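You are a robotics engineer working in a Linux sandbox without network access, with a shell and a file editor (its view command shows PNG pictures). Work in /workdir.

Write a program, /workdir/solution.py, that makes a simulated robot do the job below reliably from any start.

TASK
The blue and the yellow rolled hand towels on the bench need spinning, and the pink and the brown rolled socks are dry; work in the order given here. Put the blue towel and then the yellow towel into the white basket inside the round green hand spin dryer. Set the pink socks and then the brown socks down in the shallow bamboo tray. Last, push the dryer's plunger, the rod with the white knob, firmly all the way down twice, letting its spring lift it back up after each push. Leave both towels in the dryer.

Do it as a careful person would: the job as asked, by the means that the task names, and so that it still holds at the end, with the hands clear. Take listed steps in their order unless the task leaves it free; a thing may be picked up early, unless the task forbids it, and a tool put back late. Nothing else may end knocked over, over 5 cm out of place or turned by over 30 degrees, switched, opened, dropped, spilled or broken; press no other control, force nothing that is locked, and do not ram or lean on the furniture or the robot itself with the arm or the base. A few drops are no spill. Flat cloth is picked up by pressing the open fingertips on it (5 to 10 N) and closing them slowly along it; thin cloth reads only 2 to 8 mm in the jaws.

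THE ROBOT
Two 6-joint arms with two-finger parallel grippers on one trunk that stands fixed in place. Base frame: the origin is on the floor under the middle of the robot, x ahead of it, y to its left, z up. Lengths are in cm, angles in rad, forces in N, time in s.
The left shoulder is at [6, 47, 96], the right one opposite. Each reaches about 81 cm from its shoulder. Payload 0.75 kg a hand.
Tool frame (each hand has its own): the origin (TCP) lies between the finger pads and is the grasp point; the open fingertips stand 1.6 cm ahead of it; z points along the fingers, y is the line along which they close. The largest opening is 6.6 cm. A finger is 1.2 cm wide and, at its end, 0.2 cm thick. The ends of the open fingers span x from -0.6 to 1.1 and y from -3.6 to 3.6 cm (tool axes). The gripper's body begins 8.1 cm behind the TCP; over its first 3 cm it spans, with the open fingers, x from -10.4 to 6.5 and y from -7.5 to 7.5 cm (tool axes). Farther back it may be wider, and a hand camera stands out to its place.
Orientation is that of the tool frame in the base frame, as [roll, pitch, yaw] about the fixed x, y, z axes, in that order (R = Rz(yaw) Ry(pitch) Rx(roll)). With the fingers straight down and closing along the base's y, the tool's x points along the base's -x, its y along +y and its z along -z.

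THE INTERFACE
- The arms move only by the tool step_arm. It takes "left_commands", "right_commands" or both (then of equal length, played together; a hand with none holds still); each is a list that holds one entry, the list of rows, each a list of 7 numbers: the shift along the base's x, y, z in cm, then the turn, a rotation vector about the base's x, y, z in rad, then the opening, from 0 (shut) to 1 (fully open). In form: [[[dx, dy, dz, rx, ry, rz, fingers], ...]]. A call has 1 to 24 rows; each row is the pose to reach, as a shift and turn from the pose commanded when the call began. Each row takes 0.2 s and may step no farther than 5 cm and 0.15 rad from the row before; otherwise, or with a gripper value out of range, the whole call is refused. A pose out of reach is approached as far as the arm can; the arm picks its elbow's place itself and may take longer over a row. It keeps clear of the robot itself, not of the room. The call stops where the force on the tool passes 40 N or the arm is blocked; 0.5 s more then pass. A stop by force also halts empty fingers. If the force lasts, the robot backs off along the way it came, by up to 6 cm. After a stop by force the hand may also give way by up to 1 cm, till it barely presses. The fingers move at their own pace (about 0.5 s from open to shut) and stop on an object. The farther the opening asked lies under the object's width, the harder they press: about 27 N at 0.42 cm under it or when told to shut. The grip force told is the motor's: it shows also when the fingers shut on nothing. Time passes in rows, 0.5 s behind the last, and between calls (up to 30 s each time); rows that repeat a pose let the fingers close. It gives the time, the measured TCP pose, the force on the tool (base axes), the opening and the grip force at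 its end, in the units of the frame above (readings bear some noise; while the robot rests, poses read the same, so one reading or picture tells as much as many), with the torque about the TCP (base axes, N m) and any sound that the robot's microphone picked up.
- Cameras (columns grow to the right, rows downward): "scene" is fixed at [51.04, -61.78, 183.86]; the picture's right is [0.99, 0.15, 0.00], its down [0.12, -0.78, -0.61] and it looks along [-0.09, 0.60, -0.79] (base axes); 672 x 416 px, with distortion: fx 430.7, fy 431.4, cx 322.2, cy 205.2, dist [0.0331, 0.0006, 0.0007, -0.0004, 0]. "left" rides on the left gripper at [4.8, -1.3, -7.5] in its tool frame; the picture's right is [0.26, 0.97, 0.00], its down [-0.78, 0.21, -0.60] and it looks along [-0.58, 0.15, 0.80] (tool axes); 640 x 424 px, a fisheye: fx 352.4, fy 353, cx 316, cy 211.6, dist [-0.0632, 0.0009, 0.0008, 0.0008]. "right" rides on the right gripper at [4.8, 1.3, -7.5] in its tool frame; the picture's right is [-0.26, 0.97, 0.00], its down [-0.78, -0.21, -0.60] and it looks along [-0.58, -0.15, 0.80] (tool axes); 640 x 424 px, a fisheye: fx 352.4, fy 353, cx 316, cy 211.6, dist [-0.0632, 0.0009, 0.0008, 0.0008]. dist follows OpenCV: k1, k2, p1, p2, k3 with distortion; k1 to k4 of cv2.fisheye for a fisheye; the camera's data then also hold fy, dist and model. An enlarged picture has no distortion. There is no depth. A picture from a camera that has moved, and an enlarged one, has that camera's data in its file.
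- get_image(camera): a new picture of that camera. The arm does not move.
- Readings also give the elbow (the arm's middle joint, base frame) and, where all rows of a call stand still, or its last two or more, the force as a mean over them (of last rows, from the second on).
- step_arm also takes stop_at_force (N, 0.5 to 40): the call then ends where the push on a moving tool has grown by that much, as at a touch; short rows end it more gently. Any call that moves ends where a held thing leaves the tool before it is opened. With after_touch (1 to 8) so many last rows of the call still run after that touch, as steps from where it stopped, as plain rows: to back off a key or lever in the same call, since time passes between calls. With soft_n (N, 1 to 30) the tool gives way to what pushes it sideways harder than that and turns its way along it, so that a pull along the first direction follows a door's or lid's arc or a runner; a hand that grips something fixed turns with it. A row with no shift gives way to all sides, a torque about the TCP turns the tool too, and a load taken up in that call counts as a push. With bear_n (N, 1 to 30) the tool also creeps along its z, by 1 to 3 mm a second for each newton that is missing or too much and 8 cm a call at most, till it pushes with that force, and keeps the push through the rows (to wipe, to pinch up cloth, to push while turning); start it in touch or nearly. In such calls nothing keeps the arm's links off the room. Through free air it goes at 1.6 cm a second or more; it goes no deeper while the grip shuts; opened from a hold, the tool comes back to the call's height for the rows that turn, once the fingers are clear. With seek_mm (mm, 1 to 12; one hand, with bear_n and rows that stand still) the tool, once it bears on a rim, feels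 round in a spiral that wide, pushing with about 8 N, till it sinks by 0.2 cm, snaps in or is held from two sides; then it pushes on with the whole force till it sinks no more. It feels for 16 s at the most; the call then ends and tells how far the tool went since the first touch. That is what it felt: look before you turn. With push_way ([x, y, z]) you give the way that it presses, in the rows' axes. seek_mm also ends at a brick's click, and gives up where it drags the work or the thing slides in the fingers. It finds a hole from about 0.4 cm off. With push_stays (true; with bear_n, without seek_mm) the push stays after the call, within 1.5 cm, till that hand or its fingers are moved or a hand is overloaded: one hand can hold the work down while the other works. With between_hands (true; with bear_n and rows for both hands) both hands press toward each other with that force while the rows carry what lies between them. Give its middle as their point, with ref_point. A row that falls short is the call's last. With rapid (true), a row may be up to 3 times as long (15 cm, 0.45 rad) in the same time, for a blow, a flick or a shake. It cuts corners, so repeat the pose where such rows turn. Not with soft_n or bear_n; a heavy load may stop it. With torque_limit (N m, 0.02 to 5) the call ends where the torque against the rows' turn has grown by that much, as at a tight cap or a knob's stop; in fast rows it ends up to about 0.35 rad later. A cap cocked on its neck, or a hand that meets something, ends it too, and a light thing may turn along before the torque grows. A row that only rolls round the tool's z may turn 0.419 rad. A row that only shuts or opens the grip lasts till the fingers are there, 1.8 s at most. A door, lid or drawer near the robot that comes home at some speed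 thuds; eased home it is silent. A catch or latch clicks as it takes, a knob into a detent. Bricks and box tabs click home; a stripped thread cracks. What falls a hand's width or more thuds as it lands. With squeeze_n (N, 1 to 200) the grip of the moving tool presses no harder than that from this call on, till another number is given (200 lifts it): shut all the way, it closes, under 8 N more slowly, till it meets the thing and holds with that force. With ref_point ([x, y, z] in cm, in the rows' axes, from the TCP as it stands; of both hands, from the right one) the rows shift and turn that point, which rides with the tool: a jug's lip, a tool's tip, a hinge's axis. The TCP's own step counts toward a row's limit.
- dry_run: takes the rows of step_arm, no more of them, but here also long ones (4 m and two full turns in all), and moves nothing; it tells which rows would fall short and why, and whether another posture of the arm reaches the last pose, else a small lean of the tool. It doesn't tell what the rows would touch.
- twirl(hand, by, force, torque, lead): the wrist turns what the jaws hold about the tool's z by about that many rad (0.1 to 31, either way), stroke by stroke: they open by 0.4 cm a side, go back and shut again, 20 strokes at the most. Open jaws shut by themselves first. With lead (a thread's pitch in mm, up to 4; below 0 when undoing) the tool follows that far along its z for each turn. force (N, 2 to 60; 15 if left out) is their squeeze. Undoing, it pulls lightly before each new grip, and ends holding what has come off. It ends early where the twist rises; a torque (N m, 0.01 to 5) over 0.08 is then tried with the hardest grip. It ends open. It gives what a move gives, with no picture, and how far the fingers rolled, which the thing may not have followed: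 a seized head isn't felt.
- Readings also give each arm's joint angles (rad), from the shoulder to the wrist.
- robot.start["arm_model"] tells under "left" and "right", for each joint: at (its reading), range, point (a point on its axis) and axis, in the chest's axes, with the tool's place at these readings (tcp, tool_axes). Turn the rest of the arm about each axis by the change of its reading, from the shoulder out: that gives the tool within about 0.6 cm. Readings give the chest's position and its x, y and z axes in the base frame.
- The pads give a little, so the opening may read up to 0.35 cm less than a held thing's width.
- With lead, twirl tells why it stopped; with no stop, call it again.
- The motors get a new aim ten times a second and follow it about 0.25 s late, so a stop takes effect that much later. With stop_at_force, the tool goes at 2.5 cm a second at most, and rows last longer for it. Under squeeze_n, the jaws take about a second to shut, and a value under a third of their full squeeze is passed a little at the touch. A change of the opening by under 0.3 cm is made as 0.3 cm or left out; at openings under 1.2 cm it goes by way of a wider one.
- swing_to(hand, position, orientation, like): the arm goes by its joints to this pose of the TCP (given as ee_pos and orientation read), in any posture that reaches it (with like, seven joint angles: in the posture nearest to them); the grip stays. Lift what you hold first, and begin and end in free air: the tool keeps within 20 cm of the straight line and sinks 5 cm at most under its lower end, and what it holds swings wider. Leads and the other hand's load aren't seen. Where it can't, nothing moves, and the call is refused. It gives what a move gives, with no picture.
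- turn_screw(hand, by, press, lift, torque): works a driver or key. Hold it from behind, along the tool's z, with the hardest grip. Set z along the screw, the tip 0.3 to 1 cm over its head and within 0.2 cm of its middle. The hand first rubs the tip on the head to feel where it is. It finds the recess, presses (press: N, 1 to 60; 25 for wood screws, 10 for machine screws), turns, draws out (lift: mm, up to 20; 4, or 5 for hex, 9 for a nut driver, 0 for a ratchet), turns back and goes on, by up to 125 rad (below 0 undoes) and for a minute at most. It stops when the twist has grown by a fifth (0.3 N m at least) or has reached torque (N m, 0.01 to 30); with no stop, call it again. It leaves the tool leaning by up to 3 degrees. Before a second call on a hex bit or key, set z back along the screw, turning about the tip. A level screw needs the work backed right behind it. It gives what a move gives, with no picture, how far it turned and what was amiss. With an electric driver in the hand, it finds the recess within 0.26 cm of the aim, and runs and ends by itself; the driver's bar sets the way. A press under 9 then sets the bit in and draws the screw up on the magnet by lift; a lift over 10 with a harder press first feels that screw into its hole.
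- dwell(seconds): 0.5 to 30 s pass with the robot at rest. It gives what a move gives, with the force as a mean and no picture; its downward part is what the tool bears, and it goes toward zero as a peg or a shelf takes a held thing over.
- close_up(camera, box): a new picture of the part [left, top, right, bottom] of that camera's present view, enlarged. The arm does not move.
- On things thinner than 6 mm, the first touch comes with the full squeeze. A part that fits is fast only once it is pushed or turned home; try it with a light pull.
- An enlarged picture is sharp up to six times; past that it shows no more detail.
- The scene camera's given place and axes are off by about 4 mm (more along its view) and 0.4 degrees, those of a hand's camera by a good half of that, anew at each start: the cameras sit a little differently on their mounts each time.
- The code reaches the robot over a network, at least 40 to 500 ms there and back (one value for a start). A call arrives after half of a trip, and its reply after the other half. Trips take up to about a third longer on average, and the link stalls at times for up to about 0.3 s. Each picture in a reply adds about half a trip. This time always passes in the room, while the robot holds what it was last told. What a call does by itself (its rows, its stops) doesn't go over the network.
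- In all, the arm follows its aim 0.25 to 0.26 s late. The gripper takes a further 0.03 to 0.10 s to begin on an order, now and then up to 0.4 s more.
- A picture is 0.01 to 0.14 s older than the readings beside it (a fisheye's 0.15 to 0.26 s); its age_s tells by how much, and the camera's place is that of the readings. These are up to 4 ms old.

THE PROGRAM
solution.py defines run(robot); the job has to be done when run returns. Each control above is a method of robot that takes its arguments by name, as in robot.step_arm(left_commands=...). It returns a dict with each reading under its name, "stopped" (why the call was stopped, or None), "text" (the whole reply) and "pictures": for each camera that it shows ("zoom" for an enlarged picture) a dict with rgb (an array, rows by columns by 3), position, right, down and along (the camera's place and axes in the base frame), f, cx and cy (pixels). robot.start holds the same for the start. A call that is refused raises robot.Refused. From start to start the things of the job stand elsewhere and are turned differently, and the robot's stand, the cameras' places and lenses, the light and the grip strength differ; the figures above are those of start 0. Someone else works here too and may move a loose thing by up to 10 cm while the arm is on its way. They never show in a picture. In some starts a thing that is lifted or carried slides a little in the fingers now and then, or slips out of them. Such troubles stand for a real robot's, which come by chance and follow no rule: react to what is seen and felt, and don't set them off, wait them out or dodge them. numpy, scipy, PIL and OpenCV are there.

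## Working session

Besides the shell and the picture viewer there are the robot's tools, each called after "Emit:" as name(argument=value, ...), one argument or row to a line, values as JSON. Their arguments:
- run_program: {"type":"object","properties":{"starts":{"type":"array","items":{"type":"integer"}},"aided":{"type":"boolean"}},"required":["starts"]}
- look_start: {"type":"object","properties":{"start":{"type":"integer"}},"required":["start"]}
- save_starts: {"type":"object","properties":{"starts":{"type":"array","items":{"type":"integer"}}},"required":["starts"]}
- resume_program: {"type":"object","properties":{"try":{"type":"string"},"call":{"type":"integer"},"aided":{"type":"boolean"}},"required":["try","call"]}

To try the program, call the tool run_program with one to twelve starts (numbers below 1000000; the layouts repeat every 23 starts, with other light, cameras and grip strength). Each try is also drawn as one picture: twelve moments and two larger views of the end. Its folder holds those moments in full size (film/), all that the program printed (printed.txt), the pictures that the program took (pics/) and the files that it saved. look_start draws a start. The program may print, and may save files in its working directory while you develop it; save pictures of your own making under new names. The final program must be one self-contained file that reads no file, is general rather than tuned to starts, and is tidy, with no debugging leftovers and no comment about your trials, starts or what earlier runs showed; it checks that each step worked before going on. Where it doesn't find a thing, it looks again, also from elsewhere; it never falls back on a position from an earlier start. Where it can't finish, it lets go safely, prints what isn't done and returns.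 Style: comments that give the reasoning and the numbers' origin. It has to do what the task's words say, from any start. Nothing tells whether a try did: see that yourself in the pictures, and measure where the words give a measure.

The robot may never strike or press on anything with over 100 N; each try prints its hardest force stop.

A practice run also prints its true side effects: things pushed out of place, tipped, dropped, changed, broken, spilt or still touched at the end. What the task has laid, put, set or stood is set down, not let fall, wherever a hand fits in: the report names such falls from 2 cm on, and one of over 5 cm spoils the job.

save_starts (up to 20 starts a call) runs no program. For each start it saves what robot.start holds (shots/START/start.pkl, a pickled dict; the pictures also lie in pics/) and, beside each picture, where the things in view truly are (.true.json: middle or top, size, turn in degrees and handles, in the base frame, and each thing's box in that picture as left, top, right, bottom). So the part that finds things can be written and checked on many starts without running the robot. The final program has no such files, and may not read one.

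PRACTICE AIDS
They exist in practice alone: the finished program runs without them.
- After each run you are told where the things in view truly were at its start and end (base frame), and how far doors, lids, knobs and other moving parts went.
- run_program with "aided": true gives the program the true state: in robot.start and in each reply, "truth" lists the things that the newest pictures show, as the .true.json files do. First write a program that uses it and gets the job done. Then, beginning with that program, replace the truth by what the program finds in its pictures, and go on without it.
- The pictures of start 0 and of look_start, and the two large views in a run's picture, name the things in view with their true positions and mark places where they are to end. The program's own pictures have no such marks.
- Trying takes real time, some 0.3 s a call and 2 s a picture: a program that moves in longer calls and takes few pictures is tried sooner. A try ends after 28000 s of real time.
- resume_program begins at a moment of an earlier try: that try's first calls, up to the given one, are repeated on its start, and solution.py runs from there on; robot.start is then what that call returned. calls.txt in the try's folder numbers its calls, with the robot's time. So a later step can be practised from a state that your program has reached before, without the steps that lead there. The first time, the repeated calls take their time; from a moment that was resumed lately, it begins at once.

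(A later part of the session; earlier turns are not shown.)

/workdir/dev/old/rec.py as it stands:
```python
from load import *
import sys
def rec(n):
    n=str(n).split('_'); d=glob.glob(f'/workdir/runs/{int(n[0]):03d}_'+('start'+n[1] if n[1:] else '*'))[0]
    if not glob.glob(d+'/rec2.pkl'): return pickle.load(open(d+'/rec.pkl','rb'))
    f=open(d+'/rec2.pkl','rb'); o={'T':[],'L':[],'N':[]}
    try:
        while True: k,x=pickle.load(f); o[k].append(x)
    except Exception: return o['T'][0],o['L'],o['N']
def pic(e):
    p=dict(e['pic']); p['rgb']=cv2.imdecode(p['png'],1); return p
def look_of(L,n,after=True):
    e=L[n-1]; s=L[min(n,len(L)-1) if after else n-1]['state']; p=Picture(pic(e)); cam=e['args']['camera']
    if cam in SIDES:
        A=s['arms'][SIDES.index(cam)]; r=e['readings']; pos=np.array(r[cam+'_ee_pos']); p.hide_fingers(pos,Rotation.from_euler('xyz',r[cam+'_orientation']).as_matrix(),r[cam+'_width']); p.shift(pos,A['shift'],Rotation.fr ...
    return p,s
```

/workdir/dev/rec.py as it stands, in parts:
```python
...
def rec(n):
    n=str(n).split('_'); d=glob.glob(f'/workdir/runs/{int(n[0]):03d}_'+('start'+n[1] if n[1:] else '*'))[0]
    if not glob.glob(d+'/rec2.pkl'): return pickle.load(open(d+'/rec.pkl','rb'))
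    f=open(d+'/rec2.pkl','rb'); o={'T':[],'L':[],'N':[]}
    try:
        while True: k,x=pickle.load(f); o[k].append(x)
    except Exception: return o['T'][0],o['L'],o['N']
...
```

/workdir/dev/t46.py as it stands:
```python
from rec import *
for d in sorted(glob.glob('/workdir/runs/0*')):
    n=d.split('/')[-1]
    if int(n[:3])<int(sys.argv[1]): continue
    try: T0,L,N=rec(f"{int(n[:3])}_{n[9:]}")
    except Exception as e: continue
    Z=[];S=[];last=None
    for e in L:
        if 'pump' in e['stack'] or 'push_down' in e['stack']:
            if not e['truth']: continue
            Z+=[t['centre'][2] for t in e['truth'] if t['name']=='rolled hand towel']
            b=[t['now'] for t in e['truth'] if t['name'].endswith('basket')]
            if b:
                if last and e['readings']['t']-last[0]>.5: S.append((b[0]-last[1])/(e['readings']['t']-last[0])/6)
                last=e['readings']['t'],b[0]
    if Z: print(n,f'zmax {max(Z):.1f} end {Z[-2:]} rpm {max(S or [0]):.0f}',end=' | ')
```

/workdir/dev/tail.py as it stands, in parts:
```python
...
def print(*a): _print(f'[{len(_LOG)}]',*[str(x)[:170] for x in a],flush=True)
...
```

Emit:
run_program(
  starts=[220,218,105,103,223,224,225,226,228,229,230,231],
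  aided=true,
)

```text
start 220: the program ran to its end; ended at 274 s after 160 calls; force stops 1, the hardest at 40 N; side effects: none; picture: runs/036_start220/film.png
truly, at the start (base frame, cm): rolled hand towel middle [44.5, 16.2, 87.1], turned 59.0 degrees; hand spin dryer middle [40.5, -11.3, 95.0], turned -90.0 degrees; rolled hand towel middle [63.1, 15.9, 87.1], turned -145.0 degrees; rolled sock pair middle [30.4, 32.3, 87.7], turned 3.0 degrees; bamboo tray top [52.0, 35.0, 85.4], turned -90.0 degrees; rolled sock pair middle [32.6, 45.6, 87.7], turned -157.0 degrees; spinner plunger middle [40.5, -26.5, 105.5], slid to -0.0 (shut 0.0, open 7.0); wristwatch middle [40.0, -70.0, 85.5], turned 0.0 degrees; bamboo tray middle [52.0, 35.0, 85.9], turned -90.0 degrees; hand spinner basket middle [40.5, -10.0, 94.7], turned to -0.0 degrees (shut 0.0, open 360.0)
truly, at the end (base frame, cm): rolled hand towel middle [37.6, -5.6, 92.1]; hand spin dryer middle [40.5, -11.3, 95.0], turned -90.0 degrees; rolled hand towel middle [45.0, -13.2, 92.1]; rolled sock pair middle [51.9, 38.5, 88.3]; bamboo tray top [52.0, 35.0, 85.4], turned -90.0 degrees; rolled sock pair middle [52.2, 31.2, 88.3]; spinner plunger middle [40.5, -26.5, 105.5], slid to -0.0 (shut 0.0, open 7.0); wristwatch middle [40.0, -70.0, 85.5], turned 0.0 degrees; bamboo tray middle [52.0, 35.0, 85.9], turned -90.0 degrees; hand spinner basket middle [40.5, -10.0, 94.7], turned to 33789.7 degrees (shut 0.0, open 360.0)
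truly, parts that move: spinner plunger slides from 0 (shut) to 70 (open) mm: -0 at the start, -0 to 70 on the way, -0 at the end; hand spinner basket turns from 0 (shut) to 360 (open) degrees: -0 at the start, -0.5 to 33789.7 on the way, 33789.7 at the end; hot towel cabinet door turns from 0 (shut) to 100 (open) degrees: 0 at the start, 0 to 0 on the way, 0 at the end; hot towel cabinet switch turns from -10 (shut) to 10 (open) degrees: -10 at the start, -10 to -10 on the way, -10 at the end; ultrasonic cleaner start button slides from 0 (shut) to 3 (open) mm: -0 at the start, -0 to -0 on the way, -0 at the end; ultrasonic cleaner lid turns from 0 (shut) to 105 (open) degrees: -0 at the start, -0 to -0 on the way, -0 at the end
[104] deliver brown: the brown roll is no longer there
[160] Done.

start 218: the program ran to its end; ended at 290 s after 147 calls; force stops 1, the hardest at 40 N; side effects: none; picture: runs/036_start218/film.png
truly, at the start (base frame, cm): rolled hand towel middle [42.2, 16.7, 87.1], turned 83.0 degrees; hand spin dryer middle [45.5, -6.3, 95.0], turned -90.0 degrees; rolled hand towel middle [69.7, 21.2, 87.1], turned -16.0 degrees; rolled sock pair middle [39.0, 31.6, 87.7], turned 140.0 degrees; bamboo tray top [57.0, 40.0, 85.4], turned -90.0 degrees; rolled sock pair middle [36.9, 43.2, 87.7], turned 116.0 degrees; spinner plunger middle [45.5, -21.5, 105.5], slid to -0.0 (shut 0.0, open 7.0); wristwatch middle [45.0, -65.0, 85.5], turned 0.0 degrees
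truly, at the end (base frame, cm): rolled hand towel middle [48.8, -9.1, 92.1]; hand spin dryer middle [45.5, -6.3, 95.0], turned -90.0 degrees; rolled hand towel middle [42.7, -0.6, 92.1]; rolled sock pair middle [57.6, 43.8, 88.3]; bamboo tray top [57.0, 40.0, 85.4], turned -90.0 degrees; rolled sock pair middle [56.9, 36.2, 88.3]; spinner plunger middle [45.5, -21.5, 105.5], slid to -0.0 (shut 0.0, open 7.0); wristwatch middle [45.0, -65.0, 85.5], turned 0.0 degrees
truly, parts that move: spinner plunger slides from 0 (shut) to 70 (open) mm: -0 at the start, -0 to 70 on the way, -0 at the end; hand spinner basket turns from 0 (shut) to 360 (open) degrees: -0 at the start, -0 to 38500.8 on the way, 38500.8 at the end; hot towel cabinet switch turns from -10 (shut) to 10 (open) degrees: -10 at the start, -10 to -10 on the way, -10 at the end; ultrasonic cleaner start button slides from 0 (shut) to 3 (open) mm: -0 at the start, -0 to -0 on the way, -0 at the end; hot towel cabinet door turns from 0 (shut) to 100 (open) degrees: 0 at the start, 0 to 0 on the way, 0 at the end; ultrasonic cleaner lid turns from 0 (shut) to 105 (open) degrees: -0 at the start, -0 to -0 on the way, -0 at the end
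[71] deliver pink: the pink roll is no longer there
[147] Done.

start 105: the program ran to its end; ended at 299 s after 151 calls; force stops 2, the hardest at 40 N; side effects: none; picture: runs/036_start105/film.png
truly, at the start (base frame, cm): rolled hand towel middle [44.5, 16.2, 87.1], turned 59.0 degrees; hand spin dryer middle [40.5, -11.3, 95.0], turned -90.0 degrees; rolled hand towel middle [63.1, 15.9, 87.1], turned -145.0 degrees; rolled sock pair middle [30.4, 32.3, 87.7], turned 3.0 degrees; bamboo tray top [52.0, 35.0, 85.4], turned -90.0 degrees; rolled sock pair middle [32.6, 45.6, 87.7], turned -157.0 degrees; spinner plunger middle [40.5, -26.5, 105.5], slid to -0.0 (shut 0.0, open 7.0); wristwatch middle [40.0, -70.0, 85.5], turned 0.0 degrees; hand spinner basket middle [40.5, -10.0, 94.7], turned to -0.0 degrees (shut 0.0, open 360.0)
truly, at the end (base frame, cm): rolled hand towel middle [45.7, -8.7, 92.1]; hand spin dryer middle [40.5, -11.3, 95.0], turned -90.0 degrees; rolled hand towel middle [36.1, -12.7, 92.1]; rolled sock pair middle [52.7, 39.0, 88.3]; bamboo tray top [52.0, 35.0, 85.4], turned -90.0 degrees; rolled sock pair middle [52.3, 32.0, 88.3]; spinner plunger middle [40.5, -26.5, 105.5], slid to -0.0 (shut 0.0, open 7.0); wristwatch middle [40.0, -70.0, 85.5], turned 0.0 degrees; hand spinner basket middle [40.5, -10.0, 94.7], turned to 36613.9 degrees (shut 0.0, open 360.0)
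truly, parts that move: spinner plunger slides from 0 (shut) to 70 (open) mm: -0 at the start, -0 to 70 on the way, -0 at the end; hand spinner basket turns from 0 (shut) to 360 (open) degrees: -0 at the start, -3.4 to 36613.9 on the way, 36613.9 at the end; hot towel cabinet door turns from 0 (shut) to 100 (open) degrees: 0 at the start, 0 to 0 on the way, 0 at the end; hot towel cabinet switch turns from -10 (shut) to 10 (open) degrees: -10 at the start, -10 to -10 on the way, -10 at the end; ultrasonic cleaner start button slides from 0 (shut) to 3 (open) mm: -0 at the start, -0 to -0 on the way, -0 at the end; ultrasonic cleaner lid turns from 0 (shut) to 105 (open) degrees: -0 at the start, -0 to -0 on the way, -0 at the end
[151] Done.

start 103: the program ran to its end; ended at 286 s after 164 calls; force stops 2, the hardest at 40 N; side effects: none; picture: runs/036_start103/film.png
truly, at the start (base frame, cm): rolled hand towel middle [42.2, 16.7, 87.1], turned 83.0 degrees; hand spin dryer middle [45.5, -6.3, 95.0], turned -90.0 degrees; rolled hand towel middle [69.7, 21.2, 87.1], turned -16.0 degrees; rolled sock pair middle [39.0, 31.6, 87.7], turned 140.0 degrees; bamboo tray top [57.0, 40.0, 85.4], turned -90.0 degrees; rolled sock pair middle [36.9, 43.2, 87.7], turned 116.0 degrees; spinner plunger middle [45.5, -21.5, 105.5], slid to -0.0 (shut 0.0, open 7.0); wristwatch middle [45.0, -65.0, 85.5], turned 0.0 degrees; bamboo tray middle [57.0, 40.0, 85.9], turned -90.0 degrees
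truly, at the end (base frame, cm): hand spin dryer middle [45.5, -6.3, 95.0], turned -90.0 degrees; rolled hand towel middle [44.6, -9.8, 92.1]; rolled sock pair middle [58.0, 43.9, 88.3]; bamboo tray top [57.0, 40.0, 85.4], turned -90.0 degrees; rolled sock pair middle [56.7, 36.6, 88.3]; spinner plunger middle [45.5, -21.5, 105.5], slid to -0.0 (shut 0.0, open 7.0); wristwatch middle [45.0, -65.0, 85.5], turned 0.0 degrees; bamboo tray middle [57.0, 40.0, 85.9], turned -90.0 degrees
truly, parts that move: spinner plunger slides from 0 (shut) to 70 (open) mm: -0 at the start, -0 to 70 on the way, -0 at the end; hand spinner basket turns from 0 (shut) to 360 (open) degrees: -0 at the start, -4.7 to 38689.8 on the way, 38689.8 at the end; hot towel cabinet switch turns from -10 (shut) to 10 (open) degrees: -10 at the start, -10 to -10 on the way, -10 at the end; hot towel cabinet door turns from 0 (shut) to 100 (open) degrees: 0 at the start, 0 to 0 on the way, 0 at the end; ultrasonic cleaner start button slides from 0 (shut) to 3 (open) mm: -0 at the start, -0 to -0 on the way, -0 at the end; ultrasonic cleaner lid turns from 0 (shut) to 105 (open) degrees: -0 at the start, -0 to -0 on the way, -0 at the end
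[12] deliver blue: the blue roll lies otherwise than planned
[164] Done.

start 223: the program ran to its end; ended at 339 s after 158 calls; force stops 0; side effects: none; picture: runs/036_start223/film.png
truly, at the start (base frame, cm): rolled hand towel middle [44.2, 11.7, 87.1], turned -3.0 degrees; hand spin dryer middle [55.5, -16.3, 95.0], turned -90.0 degrees; rolled hand towel middle [62.5, 11.0, 87.1], turned -88.0 degrees; rolled sock pair middle [51.5, 28.7, 87.7], turned 66.0 degrees; bamboo tray top [67.0, 30.0, 85.4], turned -90.0 degrees; rolled sock pair middle [47.0, 39.5, 87.7], turned -172.0 degrees; spinner plunger middle [55.5, -31.5, 105.5], slid to -0.0 (shut 0.0, open 7.0)
truly, at the end (base frame, cm): rolled hand towel middle [52.5, -10.8, 92.1]; hand spin dryer middle [55.5, -16.3, 95.0], turned -90.0 degrees; rolled hand towel middle [60.2, -17.7, 92.1]; rolled sock pair middle [67.7, 26.9, 88.3]; bamboo tray top [67.0, 30.0, 85.4], turned -90.0 degrees; rolled sock pair middle [68.0, 34.3, 88.3]; spinner plunger middle [55.5, -31.5, 105.5], slid to -0.0 (shut 0.0, open 7.0)
truly, parts that move: spinner plunger slides from 0 (shut) to 70 (open) mm: -0 at the start, -0 to 70 on the way, -0 at the end; hand spinner basket turns from 0 (shut) to 360 (open) degrees: -0 at the start, -15 to 39659 on the way, 39659 at the end; ultrasonic cleaner start button slides from 0 (shut) to 3 (open) mm: -0 at the start, -0 to -0 on the way, -0 at the end; hot towel cabinet switch turns from -10 (shut) to 10 (open) degrees: -10 at the start, -10 to -10 on the way, -10 at the end; hot towel cabinet door turns from 0 (shut) to 100 (open) degrees: 0 at the start, 0 to 0 on the way, 0 at the end
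[158] Done.

start 224: the program ran to its end; ended at 320 s after 155 calls; force stops 2, the hardest at 40 N; side effects: none; picture: runs/036_start224/film.png
truly, at the start (base frame, cm): rolled hand towel middle [55.4, 16.7, 87.1], turned -81.0 degrees; hand spin dryer middle [52.8, -14.7, 95.0], turned -86.0 degrees; rolled hand towel middle [71.7, 24.8, 87.1], turned 107.0 degrees; rolled sock pair middle [57.4, 25.3, 87.7], turned -86.0 degrees; bamboo tray top [67.0, 40.0, 85.4], turned -90.0 degrees; rolled sock pair middle [48.0, 42.1, 87.7], turned 136.0 degrees; spinner plunger middle [54.0, -29.8, 105.5], slid to -0.0 (shut 0.0, open 7.0); wristwatch middle [55.0, -65.0, 85.5], turned 0.0 degrees
truly, at the end (base frame, cm): rolled hand towel middle [58.3, -13.8, 92.1]; hand spin dryer middle [52.8, -14.7, 95.0], turned -85.0 degrees; rolled hand towel middle [48.4, -9.7, 92.1]; rolled sock pair middle [67.1, 35.6, 88.3]; bamboo tray top [67.0, 40.0, 85.4], turned -90.0 degrees; rolled sock pair middle [67.4, 43.0, 88.3]; spinner plunger middle [54.0, -29.8, 105.5], slid to -0.0 (shut 0.0, open 7.0); wristwatch middle [55.0, -65.0, 85.5], turned 0.0 degrees
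truly, parts that move: spinner plunger slides from 0 (shut) to 70 (open) mm: -0 at the start, -0 to 70 on the way, -0 at the end; hand spinner basket turns from 0 (shut) to 360 (open) degrees: -0 at the start, -0 to 43964.3 on the way, 43964.3 at the end; hot towel cabinet switch turns from -10 (shut) to 10 (open) degrees: -10 at the start, -10 to -10 on the way, -10 at the end; ultrasonic cleaner start button slides from 0 (shut) to 3 (open) mm: -0 at the start, -0 to -0 on the way, -0 at the end; hot towel cabinet door turns from 0 (shut) to 100 (open) degrees: 0 at the start, 0 to 0 on the way, 0 at the end; ultrasonic cleaner lid turns from 0 (shut) to 105 (open) degrees: -0 at the start, -0 to -0 on the way, -0 at the end
[155] Done.

start 225: the program ran to its end; ended at 249 s after 137 calls; force stops 2, the hardest at 40 N; side effects: none; picture: runs/036_start225/film.png
truly, at the start (base frame, cm): rolled hand towel middle [38.7, 11.5, 87.1], turned -173.0 degrees; hand spin dryer middle [45.5, -16.3, 95.0], turned -90.0 degrees; rolled hand towel middle [49.6, 11.1, 87.1], turned -78.0 degrees; rolled sock pair middle [44.5, 26.4, 87.7], turned 7.0 degrees; bamboo tray top [57.0, 30.0, 85.4], turned -90.0 degrees; rolled sock pair middle [35.6, 38.0, 87.7], turned -17.0 degrees; spinner plunger middle [45.5, -31.5, 105.5], slid to -0.0 (shut 0.0, open 7.0); hand spinner basket middle [45.5, -15.0, 94.7], turned to -0.0 degrees (shut 0.0, open 360.0); bamboo tray middle [57.0, 30.0, 85.9], turned -90.0 degrees; wristwatch middle [45.0, -75.0, 85.5], turned 0.0 degrees
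truly, at the end (base frame, cm): rolled hand towel middle [50.6, -13.2, 92.2]; hand spin dryer middle [45.5, -16.3, 95.0], turned -90.0 degrees; rolled hand towel middle [40.1, -13.8, 92.1]; rolled sock pair middle [56.8, 25.2, 88.3]; bamboo tray top [57.0, 30.0, 85.4], turned -90.0 degrees; rolled sock pair middle [56.3, 32.6, 88.3]; spinner plunger middle [45.5, -31.5, 105.5], slid to -0.0 (shut 0.0, open 7.0); hand spinner basket middle [45.5, -15.0, 94.7], turned to 38995.4 degrees (shut 0.0, open 360.0); wristwatch middle [45.0, -75.0, 85.5], turned 0.0 degrees; bamboo tray middle [57.0, 30.0, 85.9], turned -90.0 degrees
truly, parts that move: spinner plunger slides from 0 (shut) to 70 (open) mm: -0 at the start, -0 to 69.9 on the way, -0 at the end; hand spinner basket turns from 0 (shut) to 360 (open) degrees: -0 at the start, -5.5 to 38995.4 on the way, 38995.4 at the end; ultrasonic cleaner start button slides from 0 (shut) to 3 (open) mm: -0 at the start, -0 to -0 on the way, -0 at the end; hot towel cabinet switch turns from -10 (shut) to 10 (open) degrees: -10 at the start, -10 to -10 on the way, -10 at the end; hot towel cabinet door turns from 0 (shut) to 100 (open) degrees: 0 at the start, 0 to 0 on the way, 0 at the end
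[137] Done.

start 226: the program ran to its end; ended at 279 s after 157 calls; force stops 2, the hardest at 40 N; side effects: none; picture: runs/036_start226/film.png
truly, at the start (base frame, cm): rolled hand towel middle [44.1, 8.2, 87.1], turned -71.0 degrees; hand spin dryer middle [45.5, -16.3, 95.0], turned -90.0 degrees; rolled hand towel middle [60.8, 11.8, 87.1], turned -108.0 degrees; rolled sock pair middle [42.4, 21.0, 87.7], turned 140.0 degrees; bamboo tray top [57.0, 30.0, 85.4], turned -90.0 degrees; rolled sock pair middle [36.9, 41.3, 87.7], turned 109.0 degrees; spinner plunger middle [45.5, -31.5, 105.5], slid to -0.0 (shut 0.0, open 7.0); hand spinner basket middle [45.5, -15.0, 94.7], turned to -0.0 degrees (shut 0.0, open 360.0); bamboo tray middle [57.0, 30.0, 85.9], turned -90.0 degrees; wristwatch middle [45.0, -75.0, 85.5], turned 0.0 degrees
truly, at the end (base frame, cm): rolled hand towel middle [43.0, -20.1, 92.1]; hand spin dryer middle [45.5, -16.3, 95.0], turned -90.0 degrees; rolled hand towel middle [48.0, -9.9, 92.1]; rolled sock pair middle [56.7, 25.1, 88.3]; bamboo tray top [57.0, 30.0, 85.4], turned -90.0 degrees; rolled sock pair middle [57.3, 32.2, 88.3]; spinner plunger middle [45.5, -31.5, 105.5], slid to -0.0 (shut 0.0, open 7.0); hand spinner basket middle [45.5, -15.0, 94.7], turned to 39249.8 degrees (shut 0.0, open 360.0); wristwatch middle [45.0, -75.0, 85.5], turned 0.0 degrees; bamboo tray middle [57.0, 30.0, 85.9], turned -90.0 degrees
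truly, parts that move: spinner plunger slides from 0 (shut) to 70 (open) mm: -0 at the start, -0 to 70 on the way, -0 at the end; hand spinner basket turns from 0 (shut) to 360 (open) degrees: -0 at the start, -0 to 39249.8 on the way, 39249.8 at the end; hot towel cabinet switch turns from -10 (shut) to 10 (open) degrees: -10 at the start, -10 to -10 on the way, -10 at the end; ultrasonic cleaner start button slides from 0 (shut) to 3 (open) mm: -0 at the start, -0 to -0 on the way, -0 at the end; hot towel cabinet door turns from 0 (shut) to 100 (open) degrees: 0 at the start, 0 to 0 on the way, 0 at the end; ultrasonic cleaner lid turns from 0 (shut) to 105 (open) degrees: -0 at the start, -0 to -0 on the way, -0 at the end
[87] deliver brown: the brown roll lies otherwise than planned
[94] deliver brown: the brown roll lies otherwise than planned
[157] Done.

start 228: the program ran to its end; ended at 231 s after 122 calls; force stops 2, the hardest at 40 N; side effects: none; picture: runs/036_start228/film.png
truly, at the start (base frame, cm): rolled hand towel middle [26.6, 24.7, 87.1], turned -99.0 degrees; hand spin dryer middle [32.2, -6.6, 95.0], turned 86.0 degrees; rolled hand towel middle [59.6, 17.0, 87.1], turned 107.0 degrees; rolled sock pair middle [26.5, 32.6, 87.7], turned 96.0 degrees; bamboo tray top [47.0, 40.0, 85.4], turned -90.0 degrees; rolled sock pair middle [33.1, 42.9, 87.7], turned -72.0 degrees; spinner plunger middle [33.1, 8.6, 105.5], slid to -0.0 (shut 0.0, open 7.0); bamboo tray middle [47.0, 40.0, 85.9], turned -90.0 degrees; wristwatch middle [35.0, -65.0, 85.5], turned 0.0 degrees; iron heat dial middle [56.0, -69.5, 92.9], turned to 0.0 degrees (shut 0.0, open 270.0); hand spinner basket middle [32.1, -7.9, 94.7], turned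 to -0.0 degrees (shut 0.0, open 360.0); iron middle [56.0, -68.0, 92.6], turned -90.0 degrees
truly, at the end (base frame, cm): rolled hand towel middle [27.0, -6.8, 92.1]; hand spin dryer middle [32.1, -6.6, 95.0], turned 86.0 degrees; rolled hand towel middle [37.6, -9.2, 92.1]; rolled sock pair middle [46.5, 43.8, 88.3]; bamboo tray top [47.0, 40.0, 85.4], turned -90.0 degrees; rolled sock pair middle [47.2, 36.5, 88.3]; spinner plunger middle [33.1, 8.6, 105.5], slid to -0.0 (shut 0.0, open 7.0); bamboo tray middle [47.0, 40.0, 85.9], turned -90.0 degrees; wristwatch middle [35.0, -65.0, 85.5], turned 0.0 degrees; iron heat dial middle [56.0, -69.5, 92.9], turned to 0.0 degrees (shut 0.0, open 270.0); hand spinner basket middle [32.1, -7.9, 94.7], turned to 38707.6 degrees (shut 0.0, open 360.0); iron middle [56.0, -68.0, 92.6], turned -90.0 degrees
truly, parts that move: spinner plunger slides from 0 (shut) to 70 (open) mm: -0 at the start, -0 to 70 on the way, -0 at the end; iron heat dial turns from 0 (shut) to 270 (open) degrees: 0 at the start, 0 to 0 on the way, 0 at the end; hand spinner basket turns from 0 (shut) to 360 (open) degrees: -0 at the start, -0.7 to 38707.6 on the way, 38707.6 at the end; hot towel cabinet door turns from 0 (shut) to 100 (open) degrees: 0 at the start, 0 to 0 on the way, 0 at the end; ultrasonic cleaner start button slides from 0 (shut) to 3 (open) mm: -0 at the start, -0 to -0 on the way, -0 at the end; hot towel cabinet switch turns from -10 (shut) to 10 (open) degrees: -10 at the start, -10 to -10 on the way, -10 at the end; ultrasonic cleaner lid turns from 0 (shut) to 105 (open) degrees: -0 at the start, -0 to -0 on the way, -0 at the end
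[28] deliver yellow: the yellow roll lies otherwise than planned
[122] Done.

start 229: the program ran to its end; ended at 262 s after 156 calls; force stops 0; side effects: none; picture: runs/036_start229/film.png
truly, at the start (base frame, cm): rolled hand towel middle [49.2, 5.1, 87.1], turned 5.0 degrees; hand spin dryer middle [50.5, -21.3, 95.0], turned -90.0 degrees; rolled hand towel middle [66.9, 10.1, 87.1], turned 90.0 degrees; rolled sock pair middle [43.5, 19.8, 87.7], turned -52.0 degrees; bamboo tray top [62.0, 25.0, 85.4], turned -90.0 degrees; rolled sock pair middle [47.2, 31.3, 87.7], turned -27.0 degrees; spinner plunger middle [50.5, -36.5, 105.5], slid to -0.0 (shut 0.0, open 7.0); hand spinner basket middle [50.5, -20.0, 94.7], turned to -0.0 degrees (shut 0.0, open 360.0)
truly, at the end (base frame, cm): hand spin dryer middle [50.5, -21.3, 95.0], turned -90.0 degrees; rolled hand towel middle [45.1, -19.6, 92.1]; rolled sock pair middle [62.1, 19.6, 88.3]; rolled sock pair middle [61.6, 26.9, 88.3]; spinner plunger middle [50.5, -36.5, 105.5], slid to -0.0 (shut 0.0, open 7.0); hand spinner basket middle [50.5, -20.0, 94.7], turned to 38107.7 degrees (shut 0.0, open 360.0)
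truly, parts that move: spinner plunger slides from 0 (shut) to 70 (open) mm: -0 at the start, -0 to 70 on the way, -0 at the end; hand spinner basket turns from 0 (shut) to 360 (open) degrees: -0 at the start, -0.7 to 38107.7 on the way, 38107.7 at the end; hot towel cabinet switch turns from -10 (shut) to 10 (open) degrees: -10 at the start, -10 to -10 on the way, -10 at the end; hot towel cabinet door turns from 0 (shut) to 100 (open) degrees: 0 at the start, 0 to 0 on the way, 0 at the end; ultrasonic cleaner start button slides from 0 (shut) to 3 (open) mm: -0 at the start, -0 to -0 on the way, -0 at the end; ultrasonic cleaner lid turns from 0 (shut) to 105 (open) degrees: -0 at the start, -0 to -0 on the way, -0 at the end
[42] deliver yellow: the yellow roll is no longer there
[156] Done.

start 230: the program ran to its end; ended at 237 s after 138 calls; force stops 1, the hardest at 40 N; side effects: none; picture: runs/036_start230/film.png
truly, at the start (base frame, cm): rolled hand towel middle [43.8, 12.2, 87.1], turned 3.0 degrees; hand spin dryer middle [55.5, -16.3, 95.0], turned -90.0 degrees; rolled hand towel middle [59.7, 10.9, 87.1], turned -126.0 degrees; rolled sock pair middle [53.3, 22.9, 87.7], turned -75.0 degrees; bamboo tray top [67.0, 30.0, 85.4], turned -90.0 degrees; rolled sock pair middle [52.7, 31.5, 87.7], turned -88.0 degrees; spinner plunger middle [55.5, -31.5, 105.5], slid to -0.0 (shut 0.0, open 7.0)
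truly, at the end (base frame, cm): rolled hand towel middle [56.7, -9.8, 92.1]; hand spin dryer middle [55.5, -16.3, 95.0], turned -90.0 degrees; rolled hand towel middle [55.0, -20.6, 92.1]; rolled sock pair middle [68.0, 27.0, 88.3]; bamboo tray top [67.0, 30.0, 85.4], turned -90.0 degrees; rolled sock pair middle [67.5, 33.6, 88.3]; spinner plunger middle [55.5, -31.5, 105.5], slid to -0.0 (shut 0.0, open 7.0)
truly, parts that move: spinner plunger slides from 0 (shut) to 70 (open) mm: -0 at the start, -0 to 70 on the way, -0 at the end; hand spinner basket turns from 0 (shut) to 360 (open) degrees: -0 at the start, -6.5 to 41718.5 on the way, 41718.5 at the end; ultrasonic cleaner start button slides from 0 (shut) to 3 (open) mm: -0 at the start, -0 to -0 on the way, -0 at the end; hot towel cabinet switch turns from -10 (shut) to 10 (open) degrees: -10 at the start, -10 to -10 on the way, -10 at the end; hot towel cabinet door turns from 0 (shut) to 100 (open) degrees: 0 at the start, 0 to 0 on the way, 0 at the end
[138] Done.

start 231: the program ran to its end; ended at 279 s after 134 calls; force stops 2, the hardest at 40 N; side effects: none; picture: runs/036_start231/film.png
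truly, at the start (base frame, cm): rolled hand towel middle [40.6, 5.3, 87.1], turned -159.0 degrees; hand spin dryer middle [50.5, -21.3, 95.0], turned -90.0 degrees; rolled hand towel middle [59.5, 10.5, 87.1], turned -88.0 degrees; rolled sock pair middle [48.7, 21.0, 87.7], turned -10.0 degrees; bamboo tray top [62.0, 25.0, 85.4], turned -90.0 degrees; rolled sock pair middle [43.2, 32.5, 87.7], turned -155.0 degrees; spinner plunger middle [50.5, -36.5, 105.5], slid to -0.0 (shut 0.0, open 7.0); hand spinner basket middle [50.5, -20.0, 94.7], turned to -0.0 degrees (shut 0.0, open 360.0)
truly, at the end (base frame, cm): hand spin dryer middle [50.5, -21.3, 95.0], turned -90.0 degrees; rolled sock pair middle [61.0, 29.7, 88.3]; bamboo tray top [62.0, 25.0, 85.4], turned -90.0 degrees; rolled sock pair middle [60.8, 20.9, 88.3]; spinner plunger middle [50.5, -36.5, 105.5], slid to -0.0 (shut 0.0, open 7.0); hand spinner basket middle [50.5, -20.0, 94.7], turned to 40544.3 degrees (shut 0.0, open 360.0)
truly, parts that move: spinner plunger slides from 0 (shut) to 70 (open) mm: -0 at the start, -0 to 70 on the way, -0 at the end; hand spinner basket turns from 0 (shut) to 360 (open) degrees: -0 at the start, -0 to 40544.3 on the way, 40544.3 at the end; ultrasonic cleaner start button slides from 0 (shut) to 3 (open) mm: -0 at the start, -0 to -0 on the way, -0 at the end; hot towel cabinet switch turns from -10 (shut) to 10 (open) degrees: -10 at the start, -10 to -10 on the way, -10 at the end; hot towel cabinet door turns from 0 (shut) to 100 (open) degrees: 0 at the start, 0 to 0 on the way, 0 at the end
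[134] Done.
```

```bash
cd /workdir/dev; python3 t46.py 36; python3 t52.py 36; python3 - <<'EOF'
from rec import *
for r in ('36_103','36_229','36_231'):
    T0,L,N=rec(r)
    for e in L[::-1]:
        t=[x for x in (e['truth'] or []) if 'towel' in x['name'] and 'rolled' in x['name']]
        if len(t)==2: print(r,e['n'],len(L),e['stack'],[(x.get('middle')) for x in t]); break
    for e in L:
        if e['stopped']: print('   stop',e['n'],e['stack'],e['stopped'][:80])
EOF
```

```text
036_start103 zmax 92.2 end [92.1, 92.1] rpm 328 | 036_start105 zmax 92.2 end [92.1, 92.1] rpm 306 | 036_start218 zmax 92.2 end [92.1, 92.1] rpm 299 | 036_start220 zmax 92.2 end [92.1, 92.1] rpm 314 | 036_start223 zmax 92.2 end [92.1, 92.1] rpm 320 | 036_start224 zmax 92.2 end [92.1, 92.1] rpm 313 | 036_start225 zmax 92.2 end [92.2, 92.1] rpm 315 | 036_start226 zmax 92.2 end [92.1, 92.1] rpm 315 | 036_start228 zmax 92.2 end [92.1, 92.1] rpm 321 | 036_start229 zmax 92.7 end [92.1, 92.1] rpm 311 | 036_start230 zmax 92.2 end [92.1, 92.1] rpm 319 | 036_start231 zmax 92.1 end [92.1, 92.1] rpm 329 | 036_start103 max7.0 off-0.3 prog1.58/+1N end16/-15N STOP | max7.0 off-0.3 prog1.36/+2N end16/-13N STOP
036_start105 max7.0 off-0.1 prog0.90/+0N end17/-15N STOP | max7.0 off-0.1 prog1.22/+3N end16/-17N STOP
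036_start218 max7.0 off-0.4 prog1.35/-1N end39/+12N | max7.0 off-0.3 prog1.35/+2N end16/-18N STOP
036_start220 max7.0 off-0.1 prog1.13/-1N end39/+16N | max7.0 off-0.1 prog1.15/+1N end9/-18N STOP
036_start223 max7.0 off+0.4 prog0.56/-0N end32/+10N | max7.0 off+0.4 prog0.58/-1N end34/+11N
036_start224 max7.0 off-0.2 prog1.15/+1N end16/-18N STOP | max7.0 off-0.2 prog1.37/+2N end16/-16N STOP
036_start225 max7.0 off+0.0 prog1.41/+3N end16/-15N STOP | max6.9 off-0.0 prog1.10/+2N end15/-16N STOP
036_start226 max7.0 off-0.2 prog1.31/+1N end16/-16N STOP | max7.0 off-0.1 prog1.19/+1N end17/-16N STOP
036_start228 max7.0 off-0.5 prog1.42/+2N end17/-13N STOP | max7.0 off-0.5 prog1.41/+0N end16/-15N STOP
036_start229 max7.0 off-0.1 prog1.23/+1N end34/+9N | max7.0 off-0.1 prog1.07/+1N end39/+14N
036_start230 max7.0 off-0.4 prog1.04/+2N end39/+7N | max7.0 off-0.3 prog0.96/+0N end15/-16N STOP
036_start231 max7.0 off+0.1 prog1.03/+3N end17/-16N STOP | max6.9 off+0.1 prog1.01/+2N end17/-16N STOP
36_103 164 164 ['_run_module_as_main', '_run_code', 'withdraw', 'go_home', 'travel'] [None, None]
   stop 143 ['_run_module_as_main', '_run_code', 'pump', 'push_down', 'press_down'] stopped in row 6 (right hand): the force on the tool passed its limit at 40 N (t
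   stop 156 ['_run_module_as_main', '_run_code', 'pump', 'push_down', 'press_down'] stopped in row 5 (right hand): the force on the tool passed its limit at 40 N (t
36_229 156 156 ['_run_module_as_main', '_run_code', 'withdraw', 'go_home', 'travel'] [None, None]
36_231 134 134 ['_run_module_as_main', '_run_code', 'withdraw', 'go_home', 'travel'] [None, None]
   stop 114 ['_run_module_as_main', '_run_code', 'pump', 'push_down', 'press_down'] stopped in row 2 (right hand): the force on the tool passed its limit at 40 N (t
   stop 127 ['_run_module_as_main', '_run_code', 'pump', 'push_down', 'press_down'] stopped in row 4 (right hand): the force on the tool passed its limit at 40 N (t
```

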